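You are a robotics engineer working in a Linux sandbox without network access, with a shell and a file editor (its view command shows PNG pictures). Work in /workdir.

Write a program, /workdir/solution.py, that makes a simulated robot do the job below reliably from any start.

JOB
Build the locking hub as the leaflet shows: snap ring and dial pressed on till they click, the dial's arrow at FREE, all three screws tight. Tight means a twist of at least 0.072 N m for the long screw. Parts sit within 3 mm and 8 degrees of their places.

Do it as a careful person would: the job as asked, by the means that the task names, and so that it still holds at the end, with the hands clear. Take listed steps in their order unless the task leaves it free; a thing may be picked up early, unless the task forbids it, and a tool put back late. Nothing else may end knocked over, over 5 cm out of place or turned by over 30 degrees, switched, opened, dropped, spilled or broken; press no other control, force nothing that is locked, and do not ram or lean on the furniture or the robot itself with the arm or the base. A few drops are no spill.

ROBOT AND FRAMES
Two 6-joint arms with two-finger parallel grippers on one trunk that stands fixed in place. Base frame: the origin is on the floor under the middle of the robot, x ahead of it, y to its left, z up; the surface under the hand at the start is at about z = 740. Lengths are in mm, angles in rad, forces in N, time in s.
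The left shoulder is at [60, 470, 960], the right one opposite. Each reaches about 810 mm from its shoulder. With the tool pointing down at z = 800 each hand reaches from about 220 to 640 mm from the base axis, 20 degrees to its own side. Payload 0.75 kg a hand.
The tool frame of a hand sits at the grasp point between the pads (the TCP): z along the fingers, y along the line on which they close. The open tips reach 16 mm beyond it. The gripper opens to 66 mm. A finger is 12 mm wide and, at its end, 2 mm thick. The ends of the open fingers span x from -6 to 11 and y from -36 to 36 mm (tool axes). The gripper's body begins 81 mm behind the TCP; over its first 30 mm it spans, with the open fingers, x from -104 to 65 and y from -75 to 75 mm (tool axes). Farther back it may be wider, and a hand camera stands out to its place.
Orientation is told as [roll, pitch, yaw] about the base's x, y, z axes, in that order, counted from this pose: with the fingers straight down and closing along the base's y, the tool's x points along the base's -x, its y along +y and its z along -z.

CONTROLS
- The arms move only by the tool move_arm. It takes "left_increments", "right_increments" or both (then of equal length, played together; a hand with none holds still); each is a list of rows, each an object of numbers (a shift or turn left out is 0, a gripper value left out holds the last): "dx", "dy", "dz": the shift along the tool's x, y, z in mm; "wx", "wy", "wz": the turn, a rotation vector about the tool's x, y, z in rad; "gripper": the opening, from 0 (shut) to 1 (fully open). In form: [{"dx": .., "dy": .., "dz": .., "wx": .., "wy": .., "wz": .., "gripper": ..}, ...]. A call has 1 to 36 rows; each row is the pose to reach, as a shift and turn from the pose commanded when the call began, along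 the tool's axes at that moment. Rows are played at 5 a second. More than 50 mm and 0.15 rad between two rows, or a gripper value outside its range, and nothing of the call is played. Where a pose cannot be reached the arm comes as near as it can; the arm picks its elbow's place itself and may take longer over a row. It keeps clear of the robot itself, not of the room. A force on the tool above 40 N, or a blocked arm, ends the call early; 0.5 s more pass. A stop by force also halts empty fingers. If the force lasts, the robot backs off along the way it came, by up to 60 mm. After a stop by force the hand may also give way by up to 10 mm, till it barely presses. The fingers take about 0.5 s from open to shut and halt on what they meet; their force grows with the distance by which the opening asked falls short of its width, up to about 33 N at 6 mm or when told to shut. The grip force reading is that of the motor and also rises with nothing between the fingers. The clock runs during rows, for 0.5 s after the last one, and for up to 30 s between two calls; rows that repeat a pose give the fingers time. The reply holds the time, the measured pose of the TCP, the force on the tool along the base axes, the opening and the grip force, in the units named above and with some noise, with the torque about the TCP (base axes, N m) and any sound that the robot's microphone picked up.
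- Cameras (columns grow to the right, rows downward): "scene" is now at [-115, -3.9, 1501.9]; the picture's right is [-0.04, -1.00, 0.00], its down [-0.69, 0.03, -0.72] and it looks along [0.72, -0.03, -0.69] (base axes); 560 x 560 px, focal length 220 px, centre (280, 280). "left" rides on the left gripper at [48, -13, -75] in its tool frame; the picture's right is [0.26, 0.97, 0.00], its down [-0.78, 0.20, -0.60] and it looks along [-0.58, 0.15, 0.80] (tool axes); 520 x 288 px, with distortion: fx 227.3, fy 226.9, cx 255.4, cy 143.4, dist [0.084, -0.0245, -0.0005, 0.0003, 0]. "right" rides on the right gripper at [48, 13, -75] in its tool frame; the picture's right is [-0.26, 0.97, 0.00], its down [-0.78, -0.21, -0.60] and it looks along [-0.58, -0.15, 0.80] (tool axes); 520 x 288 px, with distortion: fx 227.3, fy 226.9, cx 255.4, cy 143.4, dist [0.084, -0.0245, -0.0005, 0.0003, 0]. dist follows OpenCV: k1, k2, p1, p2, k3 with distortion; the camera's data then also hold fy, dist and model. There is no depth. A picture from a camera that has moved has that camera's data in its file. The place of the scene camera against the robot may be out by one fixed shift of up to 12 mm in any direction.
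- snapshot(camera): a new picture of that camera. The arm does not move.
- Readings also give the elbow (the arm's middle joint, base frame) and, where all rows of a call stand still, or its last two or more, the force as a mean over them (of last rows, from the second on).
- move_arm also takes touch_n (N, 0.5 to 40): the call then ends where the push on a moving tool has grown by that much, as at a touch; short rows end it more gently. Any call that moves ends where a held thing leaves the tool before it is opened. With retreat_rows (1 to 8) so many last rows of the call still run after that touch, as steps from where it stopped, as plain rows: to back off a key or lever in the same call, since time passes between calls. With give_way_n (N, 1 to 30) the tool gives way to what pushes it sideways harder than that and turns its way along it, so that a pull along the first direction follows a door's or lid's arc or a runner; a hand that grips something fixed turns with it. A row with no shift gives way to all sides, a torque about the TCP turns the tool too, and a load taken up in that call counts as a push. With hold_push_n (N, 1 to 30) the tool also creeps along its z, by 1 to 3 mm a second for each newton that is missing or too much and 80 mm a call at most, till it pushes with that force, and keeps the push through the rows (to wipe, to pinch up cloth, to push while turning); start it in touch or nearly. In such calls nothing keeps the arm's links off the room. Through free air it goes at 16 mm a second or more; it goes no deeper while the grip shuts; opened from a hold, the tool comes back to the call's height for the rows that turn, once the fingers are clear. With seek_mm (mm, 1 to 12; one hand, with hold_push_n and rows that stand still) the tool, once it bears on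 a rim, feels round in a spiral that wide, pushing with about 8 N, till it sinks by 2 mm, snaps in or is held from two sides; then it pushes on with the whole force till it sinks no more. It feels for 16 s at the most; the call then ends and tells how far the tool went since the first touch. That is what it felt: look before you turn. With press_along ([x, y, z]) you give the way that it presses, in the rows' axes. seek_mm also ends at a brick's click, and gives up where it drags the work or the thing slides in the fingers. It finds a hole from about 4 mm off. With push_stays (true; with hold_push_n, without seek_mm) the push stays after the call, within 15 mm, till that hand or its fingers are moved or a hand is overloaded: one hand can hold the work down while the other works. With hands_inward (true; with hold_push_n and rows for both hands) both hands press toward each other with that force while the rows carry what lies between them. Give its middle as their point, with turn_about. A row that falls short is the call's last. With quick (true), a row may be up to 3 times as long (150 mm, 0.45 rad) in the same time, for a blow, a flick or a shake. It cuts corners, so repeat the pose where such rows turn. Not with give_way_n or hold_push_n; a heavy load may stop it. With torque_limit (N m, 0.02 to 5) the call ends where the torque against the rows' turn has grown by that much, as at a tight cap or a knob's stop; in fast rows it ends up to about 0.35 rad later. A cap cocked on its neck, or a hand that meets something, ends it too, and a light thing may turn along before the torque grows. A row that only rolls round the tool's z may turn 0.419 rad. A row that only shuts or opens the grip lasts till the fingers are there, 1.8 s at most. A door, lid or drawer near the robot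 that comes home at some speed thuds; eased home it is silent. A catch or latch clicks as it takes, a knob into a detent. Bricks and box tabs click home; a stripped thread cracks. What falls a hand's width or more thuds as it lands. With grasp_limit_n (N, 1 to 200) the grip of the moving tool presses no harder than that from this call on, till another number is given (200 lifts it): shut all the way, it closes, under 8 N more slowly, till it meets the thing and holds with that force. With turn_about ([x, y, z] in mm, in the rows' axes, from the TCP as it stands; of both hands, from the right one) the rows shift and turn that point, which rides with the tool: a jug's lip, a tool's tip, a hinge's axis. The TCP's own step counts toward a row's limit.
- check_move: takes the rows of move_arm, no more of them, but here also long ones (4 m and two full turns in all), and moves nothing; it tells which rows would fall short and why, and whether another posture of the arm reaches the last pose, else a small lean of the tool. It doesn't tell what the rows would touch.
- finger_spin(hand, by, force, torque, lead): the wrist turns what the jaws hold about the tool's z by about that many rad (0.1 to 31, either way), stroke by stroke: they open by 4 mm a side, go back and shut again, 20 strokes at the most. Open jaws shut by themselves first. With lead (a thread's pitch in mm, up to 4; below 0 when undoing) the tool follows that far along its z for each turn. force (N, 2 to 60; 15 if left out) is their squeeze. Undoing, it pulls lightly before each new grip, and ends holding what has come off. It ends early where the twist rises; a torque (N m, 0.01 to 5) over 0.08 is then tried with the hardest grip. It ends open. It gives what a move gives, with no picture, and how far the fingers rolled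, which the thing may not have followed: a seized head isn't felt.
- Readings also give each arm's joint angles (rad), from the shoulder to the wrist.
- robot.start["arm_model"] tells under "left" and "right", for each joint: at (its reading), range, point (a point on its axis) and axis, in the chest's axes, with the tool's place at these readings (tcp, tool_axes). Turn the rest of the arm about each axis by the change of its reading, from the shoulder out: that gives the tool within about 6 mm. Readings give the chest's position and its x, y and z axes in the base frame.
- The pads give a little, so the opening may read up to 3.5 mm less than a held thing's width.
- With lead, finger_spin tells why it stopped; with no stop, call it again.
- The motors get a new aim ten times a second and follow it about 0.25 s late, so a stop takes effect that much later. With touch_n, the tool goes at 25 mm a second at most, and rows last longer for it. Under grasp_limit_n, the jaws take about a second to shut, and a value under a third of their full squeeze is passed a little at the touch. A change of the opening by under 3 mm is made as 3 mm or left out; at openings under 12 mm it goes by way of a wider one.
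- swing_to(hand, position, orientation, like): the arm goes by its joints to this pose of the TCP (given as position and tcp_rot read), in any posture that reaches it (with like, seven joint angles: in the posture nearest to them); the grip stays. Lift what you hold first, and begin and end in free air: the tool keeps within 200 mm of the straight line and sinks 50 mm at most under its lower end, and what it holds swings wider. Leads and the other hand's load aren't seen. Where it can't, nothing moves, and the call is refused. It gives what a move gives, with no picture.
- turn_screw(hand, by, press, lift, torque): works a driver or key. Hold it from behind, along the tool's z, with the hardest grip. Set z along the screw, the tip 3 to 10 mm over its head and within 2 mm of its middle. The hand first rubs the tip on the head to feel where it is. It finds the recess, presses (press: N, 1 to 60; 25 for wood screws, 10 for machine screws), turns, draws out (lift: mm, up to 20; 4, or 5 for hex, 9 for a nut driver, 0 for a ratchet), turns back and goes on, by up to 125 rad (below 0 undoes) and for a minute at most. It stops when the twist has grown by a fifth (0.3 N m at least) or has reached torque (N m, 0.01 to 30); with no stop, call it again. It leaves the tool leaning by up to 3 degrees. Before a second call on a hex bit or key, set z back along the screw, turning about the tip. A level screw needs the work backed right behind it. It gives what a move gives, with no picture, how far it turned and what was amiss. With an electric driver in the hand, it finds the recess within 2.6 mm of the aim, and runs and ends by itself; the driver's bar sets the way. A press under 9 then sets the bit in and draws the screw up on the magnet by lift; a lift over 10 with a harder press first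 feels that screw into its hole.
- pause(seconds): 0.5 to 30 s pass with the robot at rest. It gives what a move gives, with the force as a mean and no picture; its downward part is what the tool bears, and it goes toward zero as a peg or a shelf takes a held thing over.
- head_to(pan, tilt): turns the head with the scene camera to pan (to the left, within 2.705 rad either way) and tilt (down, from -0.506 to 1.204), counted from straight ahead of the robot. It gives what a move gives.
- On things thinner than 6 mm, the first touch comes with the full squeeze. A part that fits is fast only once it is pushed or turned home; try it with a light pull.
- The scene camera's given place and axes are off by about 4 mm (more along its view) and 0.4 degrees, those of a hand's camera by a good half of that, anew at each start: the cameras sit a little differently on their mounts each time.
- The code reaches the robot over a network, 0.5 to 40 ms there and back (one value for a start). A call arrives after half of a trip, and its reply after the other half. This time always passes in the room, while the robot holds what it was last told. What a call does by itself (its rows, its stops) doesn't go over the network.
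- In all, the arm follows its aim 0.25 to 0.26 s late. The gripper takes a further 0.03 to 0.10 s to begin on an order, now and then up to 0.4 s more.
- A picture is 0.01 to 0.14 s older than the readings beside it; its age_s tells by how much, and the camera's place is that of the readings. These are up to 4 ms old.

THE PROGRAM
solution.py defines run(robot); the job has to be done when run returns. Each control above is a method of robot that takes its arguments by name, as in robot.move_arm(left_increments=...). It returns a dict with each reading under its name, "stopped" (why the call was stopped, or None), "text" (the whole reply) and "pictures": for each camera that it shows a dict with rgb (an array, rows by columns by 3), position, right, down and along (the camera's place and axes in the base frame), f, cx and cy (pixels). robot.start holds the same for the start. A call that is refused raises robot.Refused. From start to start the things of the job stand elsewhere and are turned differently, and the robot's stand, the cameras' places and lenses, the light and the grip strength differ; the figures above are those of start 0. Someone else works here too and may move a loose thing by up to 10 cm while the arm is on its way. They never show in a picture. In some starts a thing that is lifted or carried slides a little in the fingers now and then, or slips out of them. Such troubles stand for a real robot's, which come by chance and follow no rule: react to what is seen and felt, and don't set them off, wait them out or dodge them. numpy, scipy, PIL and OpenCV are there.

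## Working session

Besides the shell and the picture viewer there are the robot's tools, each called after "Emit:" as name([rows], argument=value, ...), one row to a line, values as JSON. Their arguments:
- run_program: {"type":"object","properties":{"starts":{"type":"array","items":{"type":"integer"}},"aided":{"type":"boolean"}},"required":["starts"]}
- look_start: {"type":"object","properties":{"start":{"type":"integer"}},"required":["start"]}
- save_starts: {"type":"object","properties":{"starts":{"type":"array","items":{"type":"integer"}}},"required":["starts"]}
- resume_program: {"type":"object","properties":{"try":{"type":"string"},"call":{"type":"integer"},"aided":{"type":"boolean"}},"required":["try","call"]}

Start 0 reads:
t: 0.0
left_position: [327.2, 131.9, 995.7]
left_tcp_rot: [0.01, 0.01, -0.002]
left_wrist_force: [0.3, 0.2, 0.1]
left_ft_torque: [0.0, 0.01, 0.01]
left_gripper_width: 66.1
left_finger_force: 0.1
left_joint angles: [0.901, 0.267, 0.0, 1.433, 0.002, 1.459, 0.897]
left_elbow: [145.0, 362.8, 1234.0]
right_position: [312.3, -165.2, 1092.2]
right_tcp_rot: [-0.014, 0.008, 0.005]
right_wrist_force: [0.1, 0.3, -1.1]
right_ft_torque: [0.0, -0.04, 0.05]
right_gripper_width: 66.1
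right_finger_force: 0.0
right_joint angles: [0.88, 0.143, 0.0, 1.281, -0.002, 1.733, 0.874]
right_elbow: [125.0, -391.1, 1248.0]
chest position: [-0.1, 0.1, 960.0]
chest axes: [[1.0, 0.0004, 0.0], [-0.0004, 1.0, 0.0], [0.0, 0.0, 1.0]]
head pan, tilt: [-0.042, 0.761]
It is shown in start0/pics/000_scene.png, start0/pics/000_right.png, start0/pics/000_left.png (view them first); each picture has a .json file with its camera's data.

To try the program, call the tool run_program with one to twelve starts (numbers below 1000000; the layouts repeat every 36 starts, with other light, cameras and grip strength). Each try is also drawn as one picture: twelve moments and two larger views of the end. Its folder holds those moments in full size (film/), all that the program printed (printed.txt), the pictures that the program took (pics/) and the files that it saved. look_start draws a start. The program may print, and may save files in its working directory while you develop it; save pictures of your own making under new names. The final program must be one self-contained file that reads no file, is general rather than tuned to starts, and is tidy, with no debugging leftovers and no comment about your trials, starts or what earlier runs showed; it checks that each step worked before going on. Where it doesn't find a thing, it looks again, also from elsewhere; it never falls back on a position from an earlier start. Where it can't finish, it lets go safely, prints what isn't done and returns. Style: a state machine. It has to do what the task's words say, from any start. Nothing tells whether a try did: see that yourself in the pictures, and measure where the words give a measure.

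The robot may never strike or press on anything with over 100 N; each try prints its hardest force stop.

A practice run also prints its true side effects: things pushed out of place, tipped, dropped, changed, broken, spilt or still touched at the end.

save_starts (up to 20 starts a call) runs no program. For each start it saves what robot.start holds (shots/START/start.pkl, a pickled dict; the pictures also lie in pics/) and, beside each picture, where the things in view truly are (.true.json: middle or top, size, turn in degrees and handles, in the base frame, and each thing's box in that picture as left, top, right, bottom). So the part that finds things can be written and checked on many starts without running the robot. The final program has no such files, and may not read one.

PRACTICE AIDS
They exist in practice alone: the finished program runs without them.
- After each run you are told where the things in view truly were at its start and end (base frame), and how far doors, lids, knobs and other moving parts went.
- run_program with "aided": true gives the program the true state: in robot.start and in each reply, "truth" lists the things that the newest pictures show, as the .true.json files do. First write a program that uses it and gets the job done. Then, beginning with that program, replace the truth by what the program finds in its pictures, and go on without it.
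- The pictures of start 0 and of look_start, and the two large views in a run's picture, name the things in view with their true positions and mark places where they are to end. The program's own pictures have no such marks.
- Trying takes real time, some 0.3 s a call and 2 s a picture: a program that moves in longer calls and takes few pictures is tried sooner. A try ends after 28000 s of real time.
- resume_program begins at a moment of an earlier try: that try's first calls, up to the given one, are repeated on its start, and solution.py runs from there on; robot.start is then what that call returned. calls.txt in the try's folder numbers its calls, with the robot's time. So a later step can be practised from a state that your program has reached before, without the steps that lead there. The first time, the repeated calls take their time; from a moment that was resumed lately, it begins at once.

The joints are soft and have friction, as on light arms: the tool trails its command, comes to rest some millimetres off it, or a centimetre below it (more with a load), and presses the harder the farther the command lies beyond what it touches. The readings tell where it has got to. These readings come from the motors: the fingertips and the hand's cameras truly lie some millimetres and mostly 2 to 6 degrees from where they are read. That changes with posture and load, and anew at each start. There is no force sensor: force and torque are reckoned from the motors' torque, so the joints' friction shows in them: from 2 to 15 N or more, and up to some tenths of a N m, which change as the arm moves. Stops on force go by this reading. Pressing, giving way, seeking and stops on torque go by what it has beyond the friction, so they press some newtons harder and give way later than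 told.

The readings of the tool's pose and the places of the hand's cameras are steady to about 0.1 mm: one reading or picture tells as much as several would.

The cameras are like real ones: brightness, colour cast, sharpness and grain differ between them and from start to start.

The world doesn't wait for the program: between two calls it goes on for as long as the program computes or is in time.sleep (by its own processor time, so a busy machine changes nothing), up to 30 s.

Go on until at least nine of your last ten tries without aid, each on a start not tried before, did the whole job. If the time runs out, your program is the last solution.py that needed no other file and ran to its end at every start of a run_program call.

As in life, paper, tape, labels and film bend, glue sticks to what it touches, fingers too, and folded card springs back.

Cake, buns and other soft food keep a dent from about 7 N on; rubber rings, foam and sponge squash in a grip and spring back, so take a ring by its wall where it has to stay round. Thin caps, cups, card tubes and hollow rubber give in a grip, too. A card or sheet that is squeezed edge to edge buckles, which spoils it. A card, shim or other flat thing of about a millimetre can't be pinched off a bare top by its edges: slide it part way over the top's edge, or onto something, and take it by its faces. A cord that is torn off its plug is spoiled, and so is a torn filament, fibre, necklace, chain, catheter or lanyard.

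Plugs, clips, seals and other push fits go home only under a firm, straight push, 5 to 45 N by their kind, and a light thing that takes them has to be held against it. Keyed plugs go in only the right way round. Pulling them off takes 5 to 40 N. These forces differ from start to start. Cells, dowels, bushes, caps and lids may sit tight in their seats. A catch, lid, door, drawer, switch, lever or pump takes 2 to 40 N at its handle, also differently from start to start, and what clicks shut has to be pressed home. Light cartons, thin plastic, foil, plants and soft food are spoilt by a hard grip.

```bash
cd /workdir; ls -laR . | head -50; nproc; free -g; python3 -c "import numpy, scipy, cv2, PIL; print(numpy.__version__, scipy.__version__, cv2.__version__, PIL.__version__)"; python3 --version; for f in start0/pics/*.json; do echo $f; cat $f; echo; done
```

```text
.:
total 16
drwxr-xr-x  4 agent agent 4096 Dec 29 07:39 .
drwxr-xr-x 22 root  root  4096 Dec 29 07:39 ..
drwxr-xr-x  2 agent agent 4096 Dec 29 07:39 pics
drwxr-xr-x  3 agent agent 4096 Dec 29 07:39 start0

./pics:
total 8
drwxr-xr-x 2 agent agent 4096 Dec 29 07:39 .
drwxr-xr-x 4 agent agent 4096 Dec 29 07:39 ..

./start0:
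total 12
drwxr-xr-x 3 agent agent 4096 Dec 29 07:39 .
drwxr-xr-x 4 agent agent 4096 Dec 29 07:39 ..
drwxr-xr-x 2 agent agent 4096 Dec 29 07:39 pics

./start0/pics:
total 772
drwxr-xr-x 2 agent agent   4096 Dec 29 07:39 .
drwxr-xr-x 3 agent agent   4096 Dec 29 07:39 ..
-rw-r--r-- 1 agent agent    271 Jan  1  1970 000_left.json
-rw-r--r-- 1 agent agent 198375 Jan  1  1970 000_left.png
-rw-r--r-- 1 agent agent    275 Jan  1  1970 000_right.json
-rw-r--r-- 1 agent agent 207113 Jan  1  1970 000_right.png
-rw-r--r-- 1 agent agent    195 Jan  1  1970 000_scene.json
-rw-r--r-- 1 agent agent 360248 Jan  1  1970 000_scene.png
2
               total        used        free      shared  buff/cache   available
Mem:               3           0           3           0           0           3
Swap:              0           0           0
2.3.5 1.16.1 4.12.0 12.3.0
Python 3.13.15
start0/pics/000_left.json
{"position": [281.3, 118.8, 1071.3], "right": [-0.2533, 0.9673, 0.0136], "down": [0.7836, 0.1969, 0.5891], "along": [0.5671, 0.16, -0.808], "f": 227.3, "cx": 255.4, "cy": 143.4, "fy": 226.9, "dist": [0.084, -0.0245, -0.0005, 0.0003, 0], "model": "radial", "age_s": 0.026}
start0/pics/000_right.json
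{"position": [265.5, -152.7, 1166.6], "right": [0.2517, 0.9677, -0.016], "down": [0.7823, -0.1937, 0.5921], "along": [0.5698, -0.1615, -0.8058], "f": 227.3, "cx": 255.4, "cy": 143.4, "fy": 226.9, "dist": [0.084, -0.0245, -0.0005, 0.0003, 0], "model": "radial", "age_s": 0.03}
start0/pics/000_scene.json
{"position": [-115.0, -3.9, 1501.9], "right": [-0.0421, -0.9991, 0.0], "down": [-0.6885, 0.029, -0.7247], "along": [0.724, -0.0305, -0.6891], "f": 220.0, "cx": 280.0, "cy": 280.0, "age_s": 0.042}
```

View /workdir/start0/pics/000_scene.png

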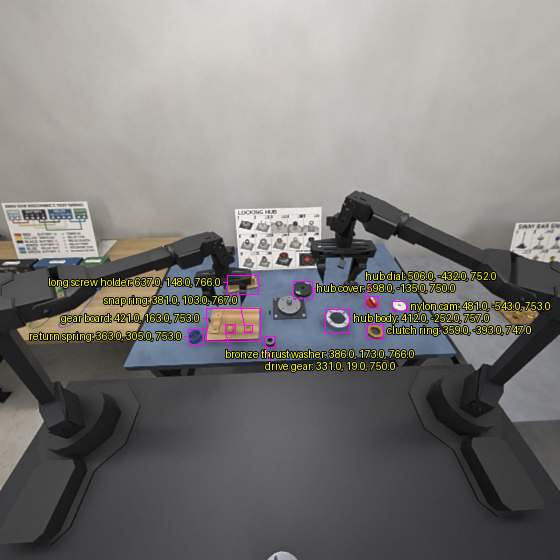

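View /workdir/start0/pics/000_right.png

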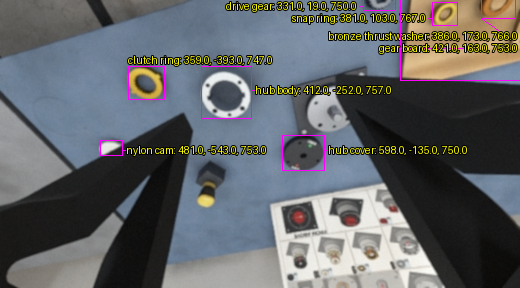

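View /workdir/start0/pics/000_left.png

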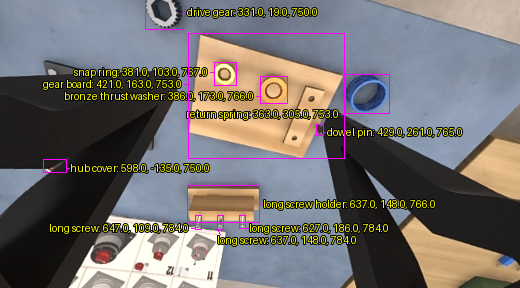

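Emit:
save_starts(starts=[0,1,2,3,4,5,6,7,8,9,10,11,12,13,14,15,16,17,18,19])

```text
shots/0: start.pkl, pics/000_scene.true.json, pics/000_right.true.json, pics/000_left.true.json
shots/1: start.pkl, pics/000_scene.true.json, pics/000_right.true.json, pics/000_left.true.json
shots/2: start.pkl, pics/000_scene.true.json, pics/000_right.true.json, pics/000_left.true.json
shots/3: start.pkl, pics/000_scene.true.json, pics/000_right.true.json, pics/000_left.true.json
shots/4: start.pkl, pics/000_scene.true.json, pics/000_right.true.json, pics/000_left.true.json
shots/5: start.pkl, pics/000_scene.true.json, pics/000_right.true.json, pics/000_left.true.json
shots/6: start.pkl, pics/000_scene.true.json, pics/000_right.true.json, pics/000_left.true.json
shots/7: start.pkl, pics/000_scene.true.json, pics/000_right.true.json, pics/000_left.true.json
shots/8: start.pkl, pics/000_scene.true.json, pics/000_right.true.json, pics/000_left.true.json
shots/9: start.pkl, pics/000_scene.true.json, pics/000_right.true.json, pics/000_left.true.json
shots/10: start.pkl, pics/000_scene.true.json, pics/000_right.true.json, pics/000_left.true.json
shots/11: start.pkl, pics/000_scene.true.json, pics/000_right.true.json, pics/000_left.true.json
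shots/12: start.pkl, pics/000_scene.true.json, pics/000_right.true.json, pics/000_left.true.json
shots/13: start.pkl, pics/000_scene.true.json, pics/000_right.true.json, pics/000_left.true.json
shots/14: start.pkl, pics/000_scene.true.json, pics/000_right.true.json, pics/000_left.true.json
shots/15: start.pkl, pics/000_scene.true.json, pics/000_right.true.json, pics/000_left.true.json
shots/16: start.pkl, pics/000_scene.true.json, pics/000_right.true.json, pics/000_left.true.json
shots/17: start.pkl, pics/000_scene.true.json, pics/000_right.true.json, pics/000_left.true.json
shots/18: start.pkl, pics/000_scene.true.json, pics/000_right.true.json, pics/000_left.true.json
shots/19: start.pkl, pics/000_scene.true.json, pics/000_right.true.json, pics/000_left.true.json
```

Emit:
look_start(start=1)

```text
t: 0.0
left_position: [404.0, 436.8, 1020.8]
left_tcp_rot: [0.002, 0.014, 0.0]
left_wrist_force: [0.2, -0.2, 0.7]
left_ft_torque: [-0.01, 0.05, 0.01]
left_gripper_width: 66.0
left_finger_force: 0.0
left_joint angles: [0.096, -0.026, 0.0, 1.735, 0.0, 1.449, 0.096]
left_elbow: [110.9, 465.0, 1261.2]
right_position: [352.8, 6.9, 972.5]
right_tcp_rot: [-0.016, 0.009, 0.003]
right_wrist_force: [-0.3, -0.2, -1.0]
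right_ft_torque: [0.01, 0.0, -0.02]
right_gripper_width: 66.0
right_finger_force: 0.1
right_joint angles: [1.021, 0.899, 0.0, 0.428, 0.0, 1.833, 1.016]
right_elbow: [202.0, -238.1, 1099.9]
chest position: [-0.0, 0.1, 960.0]
chest axes: [[1.0, 0.0, 0.0], [0.0, 1.0, 0.0], [0.0, 0.0, 1.0]]
head pan, tilt: [0.227, 0.834]
pictures: runs/002_start1/pics/000_scene.png, runs/002_start1/pics/000_right.png, runs/002_start1/pics/000_left.png
```

```bash
cd /workdir; ls -R shots/0; python3 -c "
import json,pickle
for c in ['scene','right','left']:
    d=json.load(open(f'shots/0/pics/000_{c}.true.json'))
    print(c, type(d))
    if isinstance(d,dict):
        for k,v in d.items():
            if isinstance(v,list):
                print(k)
                for x in v: print('   ',x)
            else: print(k,v)
    else:
        for x in d: print('  ',x)
s=pickle.load(open('shots/0/start.pkl','rb'))
for k,v in s.items():
    if k!='pictures': print(k,':',v)
for k,v in s['pictures'].items():
    print(k,{a:(b if a!='rgb' else b.shape) for a,b in v.items()})
"
```

```text
shots/0:
pics
start.pkl

shots/0/pics:
000_left.json
000_left.png
000_left.true.json
000_right.json
000_right.png
000_right.true.json
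000_scene.json
000_scene.png
000_scene.true.json
scene <class 'dict'>
time_s 0.0
things
    {'name': 'dowel pin', 'centre': [429.0, 261.0, 765.0], 'size': [8.0, 8.0, 26.0], 'yaw': 70.0, 'tilt': 0, 'foot_top_z': [752.0, 778.0]}
    {'name': 'bronze thrust washer', 'centre': [386.0, 173.0, 766.0], 'size': [38.0, 38.0, 4.0], 'yaw': -90.0, 'tilt': 0, 'foot_top_z': [764.0, 768.0], 'box': [225, 324, 235, 333]}
    {'name': 'drive gear', 'centre': [331.0, 19.0, 750.0], 'size': [38.0, 37.0, 20.0], 'yaw': -38.0, 'tilt': 0, 'foot_top_z': [740.0, 760.0], 'box': [265, 336, 275, 347]}
    {'name': 'return spring', 'centre': [363.0, 305.0, 753.0], 'size': [49.0, 49.0, 26.0], 'yaw': -169.0, 'tilt': 0, 'foot_top_z': [740.0, 766.0], 'box': [188, 329, 203, 344]}
    {'name': 'hub body', 'centre': [412.0, -252.0, 757.0], 'size': [90.0, 90.0, 34.0], 'yaw': -100.0, 'tilt': 0, 'foot_top_z': [740.0, 774.0], 'box': [325, 309, 349, 332]}
    {'name': 'clutch ring', 'centre': [359.0, -393.0, 747.0], 'size': [67.0, 59.0, 14.0], 'yaw': 104.0, 'tilt': 0, 'foot_top_z': [740.0, 754.0], 'box': [367, 324, 383, 339]}
    {'name': 'nylon cam', 'centre': [481.0, -543.0, 753.0], 'size': [54.0, 54.0, 26.0], 'yaw': -22.0, 'tilt': 0, 'foot_top_z': [740.0, 766.0], 'box': [392, 301, 406, 311]}
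    {'name': 'hub cover', 'centre': [598.0, -135.0, 750.0], 'size': [90.0, 90.0, 20.0], 'yaw': -37.0, 'tilt': 0, 'foot_top_z': [740.0, 760.0], 'box': [293, 281, 312, 298]}
    {'name': 'snap ring', 'centre': [381.0, 103.0, 767.0], 'size': [28.0, 28.0, 6.0], 'yaw': -90.0, 'tilt': 0, 'foot_top_z': [764.0, 770.0], 'box': [244, 325, 252, 332]}
    {'name': 'long screw', 'centre': [627.0, 186.0, 784.0], 'size': [9.0, 9.0, 64.0], 'yaw': -76.0, 'tilt': 0, 'foot_top_z': [752.0, 816.0]}
    {'name': 'long screw', 'centre': [637.0, 148.0, 784.0], 'size': [9.0, 9.0, 64.0], 'yaw': -76.0, 'tilt': 0, 'foot_top_z': [752.0, 816.0]}
    {'name': 'long screw', 'centre': [647.0, 109.0, 784.0], 'size': [9.0, 9.0, 64.0], 'yaw': -76.0, 'tilt': 0, 'foot_top_z': [752.0, 816.0]}
    {'name': 'hub dial', 'centre': [506.0, -432.0, 752.0], 'size': [53.0, 53.0, 25.0], 'yaw': -170.0, 'tilt': 0, 'foot_top_z': [740.0, 765.0], 'box': [365, 296, 378, 308]}
    {'name': 'gear board', 'centre': [421.0, 163.0, 753.0], 'size': [200.0, 150.0, 27.0], 'yaw': -90.0, 'tilt': 0, 'foot_top_z': [740.0, 767.0], 'box': [206, 308, 260, 341]}
    {'name': 'long screw holder', 'centre': [637.0, 148.0, 766.0], 'size': [140.0, 60.0, 52.0], 'yaw': -76.0, 'tilt': 0, 'foot_top_z': [740.0, 792.0], 'box': [227, 275, 258, 294]}
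right <class 'dict'>
time_s 0.0
things
    {'name': 'dowel pin', 'centre': [429.0, 261.0, 765.0], 'size': [8.0, 8.0, 26.0], 'yaw': 70.0, 'tilt': 0, 'foot_top_z': [752.0, 778.0]}
    {'name': 'bronze thrust washer', 'centre': [386.0, 173.0, 766.0], 'size': [38.0, 38.0, 4.0], 'yaw': -90.0, 'tilt': 0, 'foot_top_z': [764.0, 768.0], 'box': [481, -9, 515, 18]}
    {'name': 'drive gear', 'centre': [331.0, 19.0, 750.0], 'size': [38.0, 37.0, 20.0], 'yaw': -38.0, 'tilt': 0, 'foot_top_z': [740.0, 760.0], 'box': [363, -5, 395, 10]}
    {'name': 'return spring', 'centre': [363.0, 305.0, 753.0], 'size': [49.0, 49.0, 26.0], 'yaw': -169.0, 'tilt': 0, 'foot_top_z': [740.0, 766.0]}
    {'name': 'hub body', 'centre': [412.0, -252.0, 757.0], 'size': [90.0, 90.0, 34.0], 'yaw': -100.0, 'tilt': 0, 'foot_top_z': [740.0, 774.0], 'box': [201, 66, 251, 118]}
    {'name': 'clutch ring', 'centre': [359.0, -393.0, 747.0], 'size': [67.0, 59.0, 14.0], 'yaw': 104.0, 'tilt': 0, 'foot_top_z': [740.0, 754.0], 'box': [128, 66, 164, 99]}
    {'name': 'nylon cam', 'centre': [481.0, -543.0, 753.0], 'size': [54.0, 54.0, 26.0], 'yaw': -22.0, 'tilt': 0, 'foot_top_z': [740.0, 766.0], 'box': [100, 140, 122, 155]}
    {'name': 'hub cover', 'centre': [598.0, -135.0, 750.0], 'size': [90.0, 90.0, 20.0], 'yaw': -37.0, 'tilt': 0, 'foot_top_z': [740.0, 760.0], 'box': [282, 135, 324, 170]}
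    {'name': 'snap ring', 'centre': [381.0, 103.0, 767.0], 'size': [28.0, 28.0, 6.0], 'yaw': -90.0, 'tilt': 0, 'foot_top_z': [764.0, 770.0], 'box': [432, 2, 457, 25]}
    {'name': 'long screw', 'centre': [627.0, 186.0, 784.0], 'size': [9.0, 9.0, 64.0], 'yaw': -76.0, 'tilt': 0, 'foot_top_z': [752.0, 816.0]}
    {'name': 'long screw', 'centre': [637.0, 148.0, 784.0], 'size': [9.0, 9.0, 64.0], 'yaw': -76.0, 'tilt': 0, 'foot_top_z': [752.0, 816.0]}
    {'name': 'long screw', 'centre': [647.0, 109.0, 784.0], 'size': [9.0, 9.0, 64.0], 'yaw': -76.0, 'tilt': 0, 'foot_top_z': [752.0, 816.0]}
    {'name': 'hub dial', 'centre': [506.0, -432.0, 752.0], 'size': [53.0, 53.0, 25.0], 'yaw': -170.0, 'tilt': 0, 'foot_top_z': [740.0, 765.0]}
    {'name': 'gear board', 'centre': [421.0, 163.0, 753.0], 'size': [200.0, 150.0, 27.0], 'yaw': -90.0, 'tilt': 0, 'foot_top_z': [740.0, 767.0], 'box': [400, -9, 529, 80]}
    {'name': 'long screw holder', 'centre': [637.0, 148.0, 766.0], 'size': [140.0, 60.0, 52.0], 'yaw': -76.0, 'tilt': 0, 'foot_top_z': [740.0, 792.0]}
left <class 'dict'>
time_s 0.0
things
    {'name': 'dowel pin', 'centre': [429.0, 261.0, 765.0], 'size': [8.0, 8.0, 26.0], 'yaw': 70.0, 'tilt': 0, 'foot_top_z': [752.0, 778.0], 'box': [316, 124, 323, 135]}
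    {'name': 'bronze thrust washer', 'centre': [386.0, 173.0, 766.0], 'size': [38.0, 38.0, 4.0], 'yaw': -90.0, 'tilt': 0, 'foot_top_z': [764.0, 768.0], 'box': [260, 76, 287, 103]}
    {'name': 'drive gear', 'centre': [331.0, 19.0, 750.0], 'size': [38.0, 37.0, 20.0], 'yaw': -38.0, 'tilt': 0, 'foot_top_z': [740.0, 760.0], 'box': [145, -4, 183, 29]}
    {'name': 'return spring', 'centre': [363.0, 305.0, 753.0], 'size': [49.0, 49.0, 26.0], 'yaw': -169.0, 'tilt': 0, 'foot_top_z': [740.0, 766.0], 'box': [345, 74, 389, 113]}
    {'name': 'hub body', 'centre': [412.0, -252.0, 757.0], 'size': [90.0, 90.0, 34.0], 'yaw': -100.0, 'tilt': 0, 'foot_top_z': [740.0, 774.0]}
    {'name': 'clutch ring', 'centre': [359.0, -393.0, 747.0], 'size': [67.0, 59.0, 14.0], 'yaw': 104.0, 'tilt': 0, 'foot_top_z': [740.0, 754.0]}
    {'name': 'nylon cam', 'centre': [481.0, -543.0, 753.0], 'size': [54.0, 54.0, 26.0], 'yaw': -22.0, 'tilt': 0, 'foot_top_z': [740.0, 766.0]}
    {'name': 'hub cover', 'centre': [598.0, -135.0, 750.0], 'size': [90.0, 90.0, 20.0], 'yaw': -37.0, 'tilt': 0, 'foot_top_z': [740.0, 760.0], 'box': [43, 159, 66, 172]}
    {'name': 'snap ring', 'centre': [381.0, 103.0, 767.0], 'size': [28.0, 28.0, 6.0], 'yaw': -90.0, 'tilt': 0, 'foot_top_z': [764.0, 770.0], 'box': [214, 62, 236, 85]}
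    {'name': 'long screw', 'centre': [627.0, 186.0, 784.0], 'size': [9.0, 9.0, 64.0], 'yaw': -76.0, 'tilt': 0, 'foot_top_z': [752.0, 816.0], 'box': [239, 215, 245, 228]}
    {'name': 'long screw', 'centre': [637.0, 148.0, 784.0], 'size': [9.0, 9.0, 64.0], 'yaw': -76.0, 'tilt': 0, 'foot_top_z': [752.0, 816.0], 'box': [217, 215, 223, 229]}
    {'name': 'long screw', 'centre': [647.0, 109.0, 784.0], 'size': [9.0, 9.0, 64.0], 'yaw': -76.0, 'tilt': 0, 'foot_top_z': [752.0, 816.0], 'box': [195, 215, 201, 229]}
    {'name': 'hub dial', 'centre': [506.0, -432.0, 752.0], 'size': [53.0, 53.0, 25.0], 'yaw': -170.0, 'tilt': 0, 'foot_top_z': [740.0, 765.0]}
    {'name': 'gear board', 'centre': [421.0, 163.0, 753.0], 'size': [200.0, 150.0, 27.0], 'yaw': -90.0, 'tilt': 0, 'foot_top_z': [740.0, 767.0], 'box': [188, 33, 344, 158]}
    {'name': 'long screw holder', 'centre': [637.0, 148.0, 766.0], 'size': [140.0, 60.0, 52.0], 'yaw': -76.0, 'tilt': 0, 'foot_top_z': [740.0, 792.0], 'box': [187, 185, 259, 222]}
stopped : None
text : t: 0.0
left_position: [327.2, 131.9, 995.7]
left_tcp_rot: [0.01, 0.01, -0.002]
left_wrist_force: [0.3, 0.2, 0.1]
left_ft_torque: [0.0, 0.01, 0.01]
left_gripper_width: 66.1
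left_finger_force: 0.1
left_joint angles: [0.901, 0.267, 0.0, 1.433, 0.002, 1.459, 0.897]
left_elbow: [145.0, 362.8, 1234.0]
right_position: [312.3, -165.2, 1092.2]
right_tcp_rot: [-0.014, 0.008, 0.005]
right_wrist_force: [0.1, 0.3, -1.1]
right_ft_torque: [0.0, -0.04, 0.05]
right_gripper_width: 66.1
right_finger_force: 0.0
right_joint angles: [0.88, 0.143, 0.0, 1.281, -0.002, 1.733, 0.874]
right_elbow: [125.0, -391.1, 1248.0]
chest position: [-0.1, 0.1, 960.0]
chest axes: [[1.0, 0.0004, 0.0], [-0.0004, 1.0, 0.0], [0.0, 0.0, 1.0]]
head pan, tilt: [-0.042, 0.761]
t : 0.0
left_position : [327.2, 131.9, 995.7]
left_tcp_rot : [0.01, 0.01, -0.002]
left_wrist_force : [0.3, 0.2, 0.1]
left_ft_torque : [0.0, 0.01, 0.01]
left_gripper_width : 66.1
left_finger_force : 0.1
left_joint angles : [0.901, 0.267, 0.0, 1.433, 0.002, 1.459, 0.897]
left_elbow : [145.0, 362.8, 1234.0]
right_position : [312.3, -165.2, 1092.2]
right_tcp_rot : [-0.014, 0.008, 0.005]
right_wrist_force : [0.1, 0.3, -1.1]
right_ft_torque : [0.0, -0.04, 0.05]
right_gripper_width : 66.1
right_finger_force : 0.0
right_joint angles : [0.88, 0.143, 0.0, 1.281, -0.002, 1.733, 0.874]
right_elbow : [125.0, -391.1, 1248.0]
chest position : [-0.1, 0.1, 960.0]
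chest axes : [[1.0, 0.0004, 0.0], [-0.0004, 1.0, 0.0], [0.0, 0.0, 1.0]]
head pan, tilt : [-0.042, 0.761]
arm_model : {'left': {'at': [0.90129, 0.26686, 0.0, 1.43222, 0.00244, 1.45857, 0.89762], 'range': [[-3.05433, 3.05433], [-1.81514, 1.22173], [0.0, 0.0], [0.03491, 3.10669], [-3.05433, 3.05433], [-1.8326, 2.19911], [-3.05433, 3.05433]], 'point': [[60.0, 470.0, -48.0], [60.0, 470.0, 0.0], [60.0, 470.0, 0.0], [144.8, 362.9, 273.7], [267.9, 207.4, 248.1], [329.4, 129.6, 235.3], [328.2, 130.8, 130.6]], 'axis': [[0.0, 0.0, -1.0], [0.7841, 0.6207, 0.0], [0.0, 0.0, 0.0], [0.7841, 0.6207, 0.0], [-0.6156, 0.7776, 0.1279], [0.7839, 0.6209, -0.0024], [0.0119, -0.0112, 0.9999]], 'slides': [False, False, False, False, False, False, False], 'tcp': [327.1, 131.9, 35.6], 'tool_axes': [[-0.9999, 0.0025, 0.0111], [0.0026, 0.9999, 0.0111], [-0.0111, 0.0112, -0.9999]]}, 'right': {'at': [0.88, 0.14364, 0.0, 1.28125, -0.00175, 1.73311, 0.87458], 'range': [[-3.05433, 3.05433], [-1.81514, 1.22173], [0.0, 0.0], [0.03491, 3.10669], [-3.05433, 3.05433], [-1.8326, 2.19911], [-3.05433, 3.05433]], 'point': [[60.0, -470.0, -48.1], [60.0, -470.0, 0.0], [60.0, -470.0, 0.0], [124.9, -391.5, 288.4], [251.0, -239.0, 317.5], [314.0, -162.7, 332.1], [313.0, -164.1, 227.3]], 'axis': [[0.0, 0.0, 1.0], [-0.7708, 0.6371, 0.0], [0.0, 0.0, 0.0], [-0.7708, 0.6371, 0.0], [0.6303, 0.7626, 0.1455], [-0.7706, 0.6373, -0.0017], [-0.009, -0.0135, -0.9999]], 'slides': [False, False, False, False, False, False, False], 'tcp': [312.3, -165.4, 132.3], 'tool_axes': [[-1.0, -0.0043, 0.0083], [-0.0044, 0.9999, -0.0135], [-0.0082, -0.0135, -0.9999]]}}
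scene {'position': array([-115. ,   -3.9, 1501.9]), 'right': array([-0.0421, -0.9991,  0.    ]), 'down': array([-0.6885,  0.029 , -0.7247]), 'along': array([ 0.724 , -0.0305, -0.6891]), 'f': 220.0, 'cx': 280.0, 'cy': 280.0, 'age_s': 0.042, 'rgb': (560, 560, 3)}
right {'position': array([ 265.5, -152.7, 1166.6]), 'right': array([ 0.2517,  0.9677, -0.016 ]), 'down': array([ 0.7823, -0.1937,  0.5921]), 'along': array([ 0.5698, -0.1615, -0.8058]), 'f': 227.3, 'cx': 255.4, 'cy': 143.4, 'fy': 226.9, 'dist': array([ 0.084 , -0.0245, -0.0005,  0.0003,  0.    ]), 'model': 'radial', 'age_s': 0.03, 'rgb': (288, 520, 3)}
left {'position': array([ 281.3,  118.8, 1071.3]), 'right': array([-0.2533,  0.9673,  0.0136]), 'down': array([0.7836, 0.1969, 0.5891]), 'along': array([ 0.5671,  0.16  , -0.808 ]), 'f': 227.3, 'cx': 255.4, 'cy': 143.4, 'fy': 226.9, 'dist': array([ 0.084 , -0.0245, -0.0005,  0.0003,  0.    ]), 'model': 'radial', 'age_s': 0.026, 'rgb': (288, 520, 3)}
```

View /workdir/runs/002_start1/pics/000_scene.png

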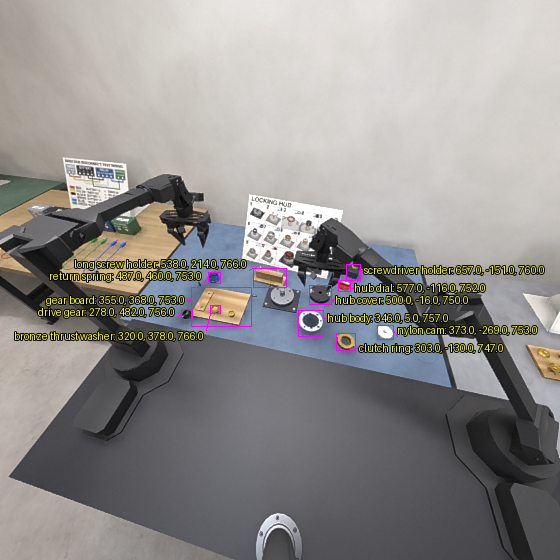

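```bash
cd /workdir; mkdir -p tmp; cat > tmp/mont.py <<'E'
import pickle, numpy as np, cv2, json
ims=[]
for i in range(20):
    s=pickle.load(open(f'shots/{i}/start.pkl','rb'))
    im=s['pictures']['scene']['rgb'][170:390,120:440]
    im=cv2.resize(im,None,fx=1.5,fy=1.5,interpolation=cv2.INTER_CUBIC).copy()
    cv2.putText(im,str(i),(5,20),0,0.7,(255,255,0),2)
    ims.append(im)
rows=[np.hstack(ims[k*4:k*4+4]) for k in range(5)]
cv2.imwrite('tmp/mont.png',np.vstack(rows)[...,::-1])
for i in range(20):
    th={}
    for c in ['scene','left','right']:
        for t in json.load(open(f'shots/{i}/pics/000_{c}.true.json'))['things']:
            th[(t['name'],tuple(t['centre']))]=t
    print(i,'; '.join(f"{k[0]} {int(k[1][0])},{int(k[1][1])},{int(k[1][2])}" for k in th))
E
python3 tmp/mont.py
```

```text
0 dowel pin 429,261,765; bronze thrust washer 386,173,766; drive gear 331,19,750; return spring 363,305,753; hub body 412,-252,757; clutch ring 359,-393,747; nylon cam 481,-543,753; hub cover 598,-135,750; snap ring 381,103,767; long screw 627,186,784; long screw 637,148,784; long screw 647,109,784; hub dial 506,-432,752; gear board 421,163,753; long screw holder 637,148,766
1 dowel pin 433,255,744; dowel pin 436,504,753; bronze thrust washer 320,378,766; drive gear 278,482,756; return spring 487,460,753; hub body 346,5,757; clutch ring 303,-130,747; nylon cam 373,-269,753; hub cover 500,-16,750; long screw 538,214,784; long screw 535,174,784; hub dial 577,-116,752; gear board 355,368,753; long screw holder 538,214,766; stubby screwdriver 658,-155,794; screwdriver holder 657,-151,760
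2 dowel pin 393,91,761; dowel pin 602,339,753; bronze thrust washer 304,326,766; drive gear 332,462,750; return spring 310,24,753; hub body 314,142,757; clutch ring 381,-191,747; nylon cam 369,-295,753; hub cover 560,71,750; snap ring 299,256,767; long screw 522,193,784; hub dial 487,-211,752; stubby screwdriver 515,-96,794; screwdriver holder 512,-93,760; gear board 339,316,753; long screw holder 522,233,766
3 dowel pin 574,271,753; bronze thrust washer 405,168,766; drive gear 452,366,750; return spring 330,-8,753; hub body 341,-113,757; clutch ring 423,-403,747; nylon cam 466,-228,753; hub cover 589,-146,750; snap ring 407,98,767; long screw 632,231,784; long screw 637,191,784; long screw 641,152,784; hub dial 651,-344,752; gear board 441,162,753; stubby screwdriver 598,-251,794; screwdriver holder 597,-246,760
4 dowel pin 286,100,753; dowel pin 522,220,753; bronze thrust washer 407,183,766; drive gear 316,332,750; return spring 387,-7,753; hub body 608,-170,757; clutch ring 358,-200,747; nylon cam 443,-437,753; hub cover 623,7,750; snap ring 401,113,767; long screw 608,235,784; long screw 611,195,784; long screw 614,155,784; hub dial 480,-160,752; gear board 442,173,753
5 dowel pin 387,155,765; dowel pin 299,250,744; bronze thrust washer 389,285,766; drive gear 387,-8,750; return spring 338,67,753; hub body 404,-150,757; clutch ring 441,-341,747; nylon cam 471,-481,753; hub cover 621,-44,750; snap ring 344,231,767; long screw 634,207,784; long screw 629,167,784; long screw 624,127,784; hub dial 525,-211,752; gear board 412,257,753; stubby screwdriver 616,-228,794
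6 dowel pin 571,341,753; dowel pin 428,141,753; bronze thrust washer 412,257,766; drive gear 389,34,750; return spring 470,33,758; hub body 467,-82,757; clutch ring 405,-249,747; nylon cam 513,-414,753; hub cover 609,-81,750; snap ring 423,187,767; long screw 614,274,784; long screw 606,235,784; long screw 598,196,784; hub dial 589,-192,752; gear board 448,255,753; long screw holder 606,235,766
7 dowel pin 319,434,753; dowel pin 613,174,753; bronze thrust washer 419,346,766; drive gear 392,88,750; return spring 407,167,753; hub body 366,3,757; clutch ring 403,-115,747; nylon cam 458,-269,753; hub cover 553,-3,750; snap ring 415,276,767; long screw 618,342,784; long screw 605,304,784; long screw 593,266,784; hub dial 542,-125,752; gear board 455,337,753; stubby screwdriver 647,-158,794
8 bronze thrust washer 334,277,766; drive gear 517,61,755; return spring 317,7,753; hub body 405,-356,757; clutch ring 314,-126,747; nylon cam 530,-25,753; hub cover 422,-93,750; snap ring 329,207,767; long screw 557,281,784; long screw 544,244,784; long screw 531,206,784; hub dial 385,-251,752; stubby screwdriver 584,-175,794; screwdriver holder 583,-171,760; gear board 369,266,753; long screw holder 544,244,766
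9 dowel pin 529,403,753; dowel pin 682,215,753; bronze thrust washer 436,285,766; drive gear 412,28,750; return spring 472,133,753; hub body 451,-184,757; clutch ring 405,-306,747; nylon cam 590,-383,753; hub cover 661,-126,750; snap ring 429,216,767; long screw 597,320,784; long screw 601,280,784; long screw 604,240,784; hub dial 519,-293,752; gear board 470,274,753; long screw holder 601,280,766
10 dowel pin 452,330,765; bronze thrust washer 351,308,766; drive gear 472,261,758; return spring 415,413,761; hub body 379,2,757; clutch ring 350,-187,747; nylon cam 372,-356,753; hub cover 603,8,750; long screw 605,263,784; long screw 617,225,784; hub dial 538,-198,752; gear board 387,299,753; stubby screwdriver 555,-277,794; screwdriver holder 554,-273,760; long screw holder 617,225,766
11 dowel pin 392,68,753; bronze thrust washer 378,340,766; drive gear 422,158,754; return spring 623,53,753; hub body 396,-41,757; clutch ring 391,-192,747; nylon cam 355,-328,753; hub cover 519,-357,750; snap ring 403,274,767; long screw 610,281,784; long screw 607,241,784; long screw 604,201,784; hub dial 551,-72,752; gear board 414,346,753; stubby screwdriver 627,-194,794; long screw holder 607,241,766
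12 dowel pin 606,134,753; dowel pin 474,257,753; bronze thrust washer 302,151,766; drive gear 433,78,758; return spring 561,0,753; hub body 446,-413,757; clutch ring 315,-227,747; nylon cam 340,-537,753; hub cover 583,-175,750; snap ring 324,85,767; long screw 543,183,784; long screw 533,145,784; long screw 523,106,784; hub dial 426,-176,752; gear board 338,156,753; stubby screwdriver 531,-299,794
13 dowel pin 530,38,753; dowel pin 281,178,753; bronze thrust washer 362,134,766; drive gear 482,151,757; return spring 345,-109,753; hub body 385,-296,757; clutch ring 378,-467,747; nylon cam 619,-522,753; hub cover 589,-184,750; snap ring 362,64,767; long screw 566,215,784; long screw 563,175,784; long screw 561,135,784; hub dial 487,-433,752; gear board 397,127,753; long screw holder 563,175,766
14 dowel pin 672,249,753; dowel pin 402,471,753; bronze thrust washer 364,381,766; drive gear 440,152,757; return spring 465,279,763; hub body 390,-65,757; clutch ring 323,-289,747; nylon cam 326,-173,753; hub cover 558,-67,750; snap ring 348,313,767; long screw 578,329,784; long screw 579,289,784; long screw 581,249,784; hub dial 559,-267,752; stubby screwdriver 480,-192,794; screwdriver holder 479,-187,760
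15 dowel pin 378,120,753; bronze thrust washer 351,286,766; drive gear 350,-18,750; return spring 293,58,753; hub body 306,-152,757; clutch ring 425,-250,747; nylon cam 483,-346,753; hub cover 576,-5,750; snap ring 354,216,767; long screw 535,272,784; long screw 529,233,784; long screw 523,193,784; hub dial 449,-82,752; gear board 387,280,753; long screw holder 529,233,766; stubby screwdriver 588,-220,794
16 dowel pin 538,408,753; dowel pin 546,378,753; bronze thrust washer 364,381,766; drive gear 430,176,750; return spring 564,-1,753; hub body 328,30,757; clutch ring 444,-81,747; nylon cam 326,-377,753; hub cover 296,182,750; snap ring 359,311,767; long screw 518,206,784; long screw 537,170,784; long screw 555,135,784; hub dial 415,-281,752; stubby screwdriver 554,-120,794; screwdriver holder 553,-116,760
17 dowel pin 275,312,753; bronze thrust washer 365,186,766; drive gear 375,29,750; return spring 322,-128,753; hub body 446,-332,757; clutch ring 267,-260,747; nylon cam 331,-523,753; hub cover 572,-41,750; snap ring 364,116,767; long screw 595,174,784; long screw 598,134,784; long screw 601,95,784; hub dial 491,-189,752; stubby screwdriver 581,-252,794; gear board 401,178,753; screwdriver holder 578,-250,760
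18 dowel pin 345,29,753; bronze thrust washer 356,249,766; drive gear 291,210,750; return spring 475,74,757; hub body 391,-132,757; clutch ring 413,-278,747; nylon cam 341,-490,753; hub cover 539,-137,750; snap ring 348,179,767; long screw 578,201,784; hub dial 522,-268,752; gear board 391,238,753; long screw holder 579,161,766
19 dowel pin 534,39,753; dowel pin 311,83,753; bronze thrust washer 362,229,766; drive gear 359,-102,750; return spring 433,364,753; hub body 484,-193,757; clutch ring 290,-272,747; nylon cam 345,-493,753; hub cover 313,-5,750; snap ring 355,159,767; long screw 542,199,784; long screw 545,159,784; long screw 549,119,784; hub dial 466,-343,752; stubby screwdriver 580,-331,794; screwdriver holder 576,-329,760
```

View /workdir/tmp/mont.png

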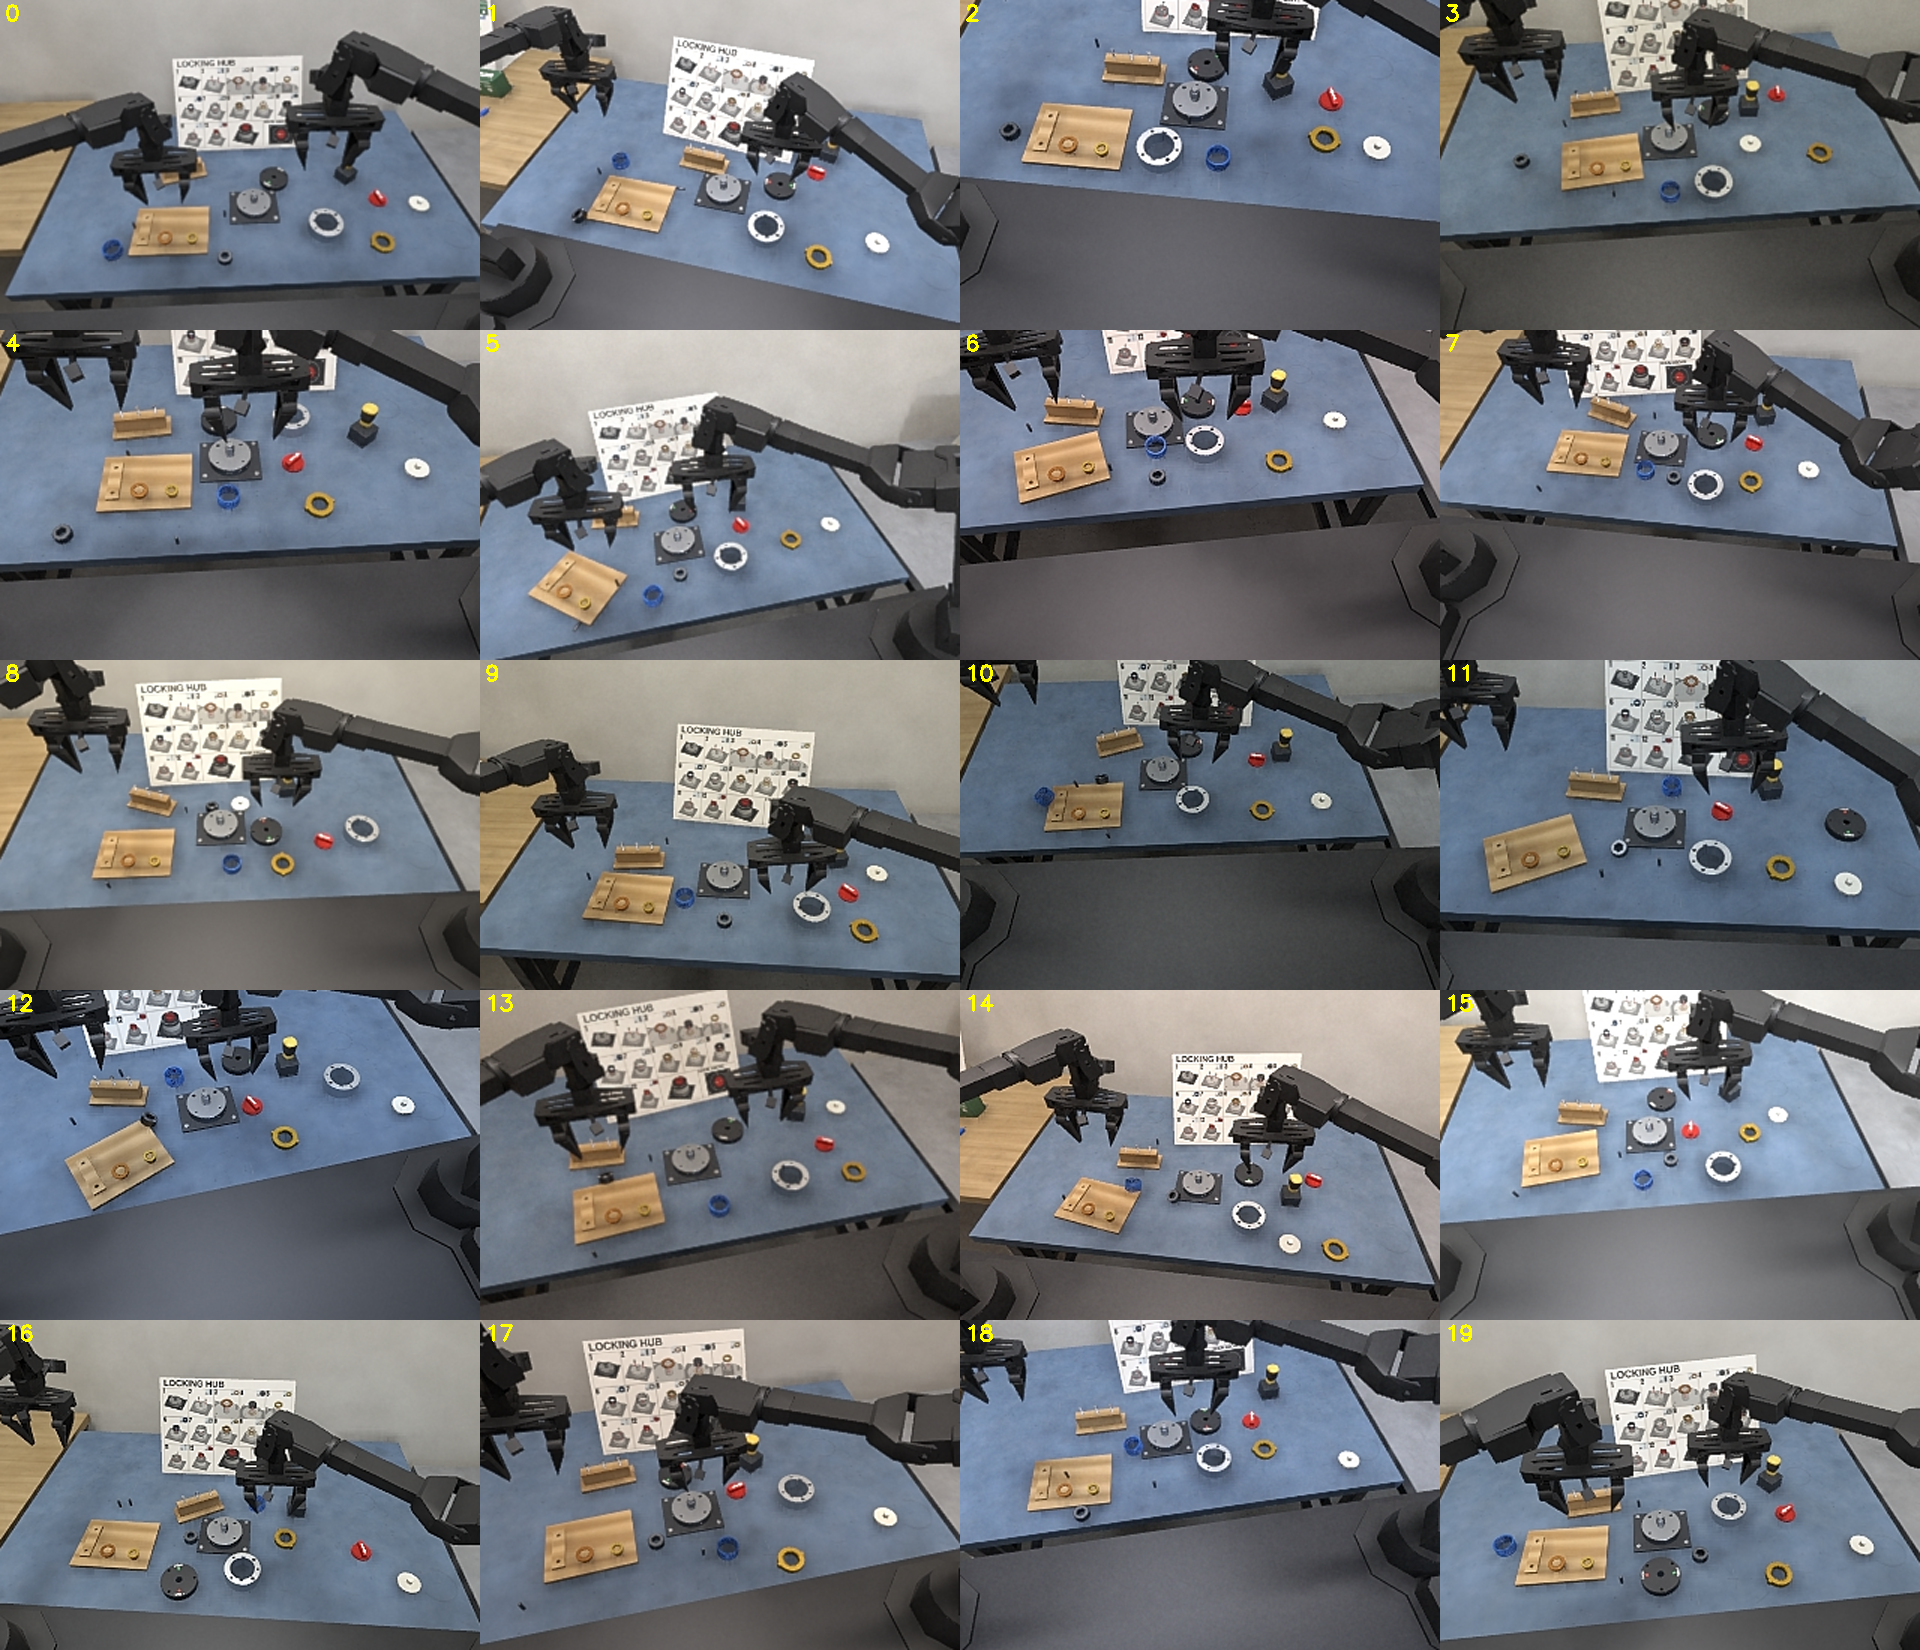

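```bash
cd /workdir; cat > tmp/lib0.py <<'E'
import numpy as np, cv2, pickle
from scipy.spatial.transform import Rotation as Rot
R0=np.diag([-1.,1.,-1.])
def rpy2R(rpy): return Rot.from_euler('xyz',rpy).as_matrix()@R0
def R2rpy(R): return Rot.from_matrix(R@R0.T).as_euler('xyz')
def rz(a): return Rot.from_rotvec([0,0,a]).as_matrix()
def ry(a): return Rot.from_rotvec([0,a,0]).as_matrix()
def rx(a): return Rot.from_rotvec([a,0,0]).as_matrix()
class Arm:
    def __init__(s,robot,side):
        s.r=robot; s.side=side; s.last=robot.start
        s.p=np.array(robot.start[side+'_position'],float); s.R=rpy2R(robot.start[side+'_tcp_rot'])
    def meas(s):
        return np.array(s.last[s.side+'_position'],float), rpy2R(s.last[s.side+'_tcp_rot'])
    def go(s,p,R=None,grip=None,step=40,hold=1,**kw):
        p=np.array(p,float); R=s.R if R is None else R
        d=s.R.T@(p-s.p); w=Rot.from_matrix(s.R.T@R).as_rotvec()
        n=int(max(1,np.ceil(np.linalg.norm(d)/step),np.ceil(np.linalg.norm(w)/0.13)))
        rows=[]
        for k in list(range(1,n+1))+[n]*hold:
            f=k/n
            row=dict(zip(['dx','dy','dz','wx','wy','wz'],[float(v) for v in np.r_[d*f,w*f]]))
            if grip is not None: row['gripper']=grip
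            rows.append(row)
        s.last=s.r.move_arm(**{s.side+'_increments':rows},**kw)
        s.p,s.R=p,R
        return s.last
E
cat > tmp/e1.py <<'E'
def run(robot):
    print([m for m in dir(robot) if not m.startswith('_')])
    print(robot.start.keys())
    a=Arm(robot,'right'); b=Arm(robot,'left')
    r=b.go([330,330,1050],R0)
    print(r['text']); print(r.keys(), r['pictures'].keys())
    log=[]
    for (x,y,z) in [(560,-90,930),(640,-20,900),(640,-120,900),(640,-200,900),(640,-200,830),(640,-110,830),(640,-20,830)]:
        r=a.go([x,y,z],ry(-0.75)@R0)
        print(r['text'])
        r=robot.snapshot(camera='right')
        print(r['text']); print(r.keys())
E
cat tmp/lib0.py tmp/e1.py > solution.py
```

```text
(no output)
```

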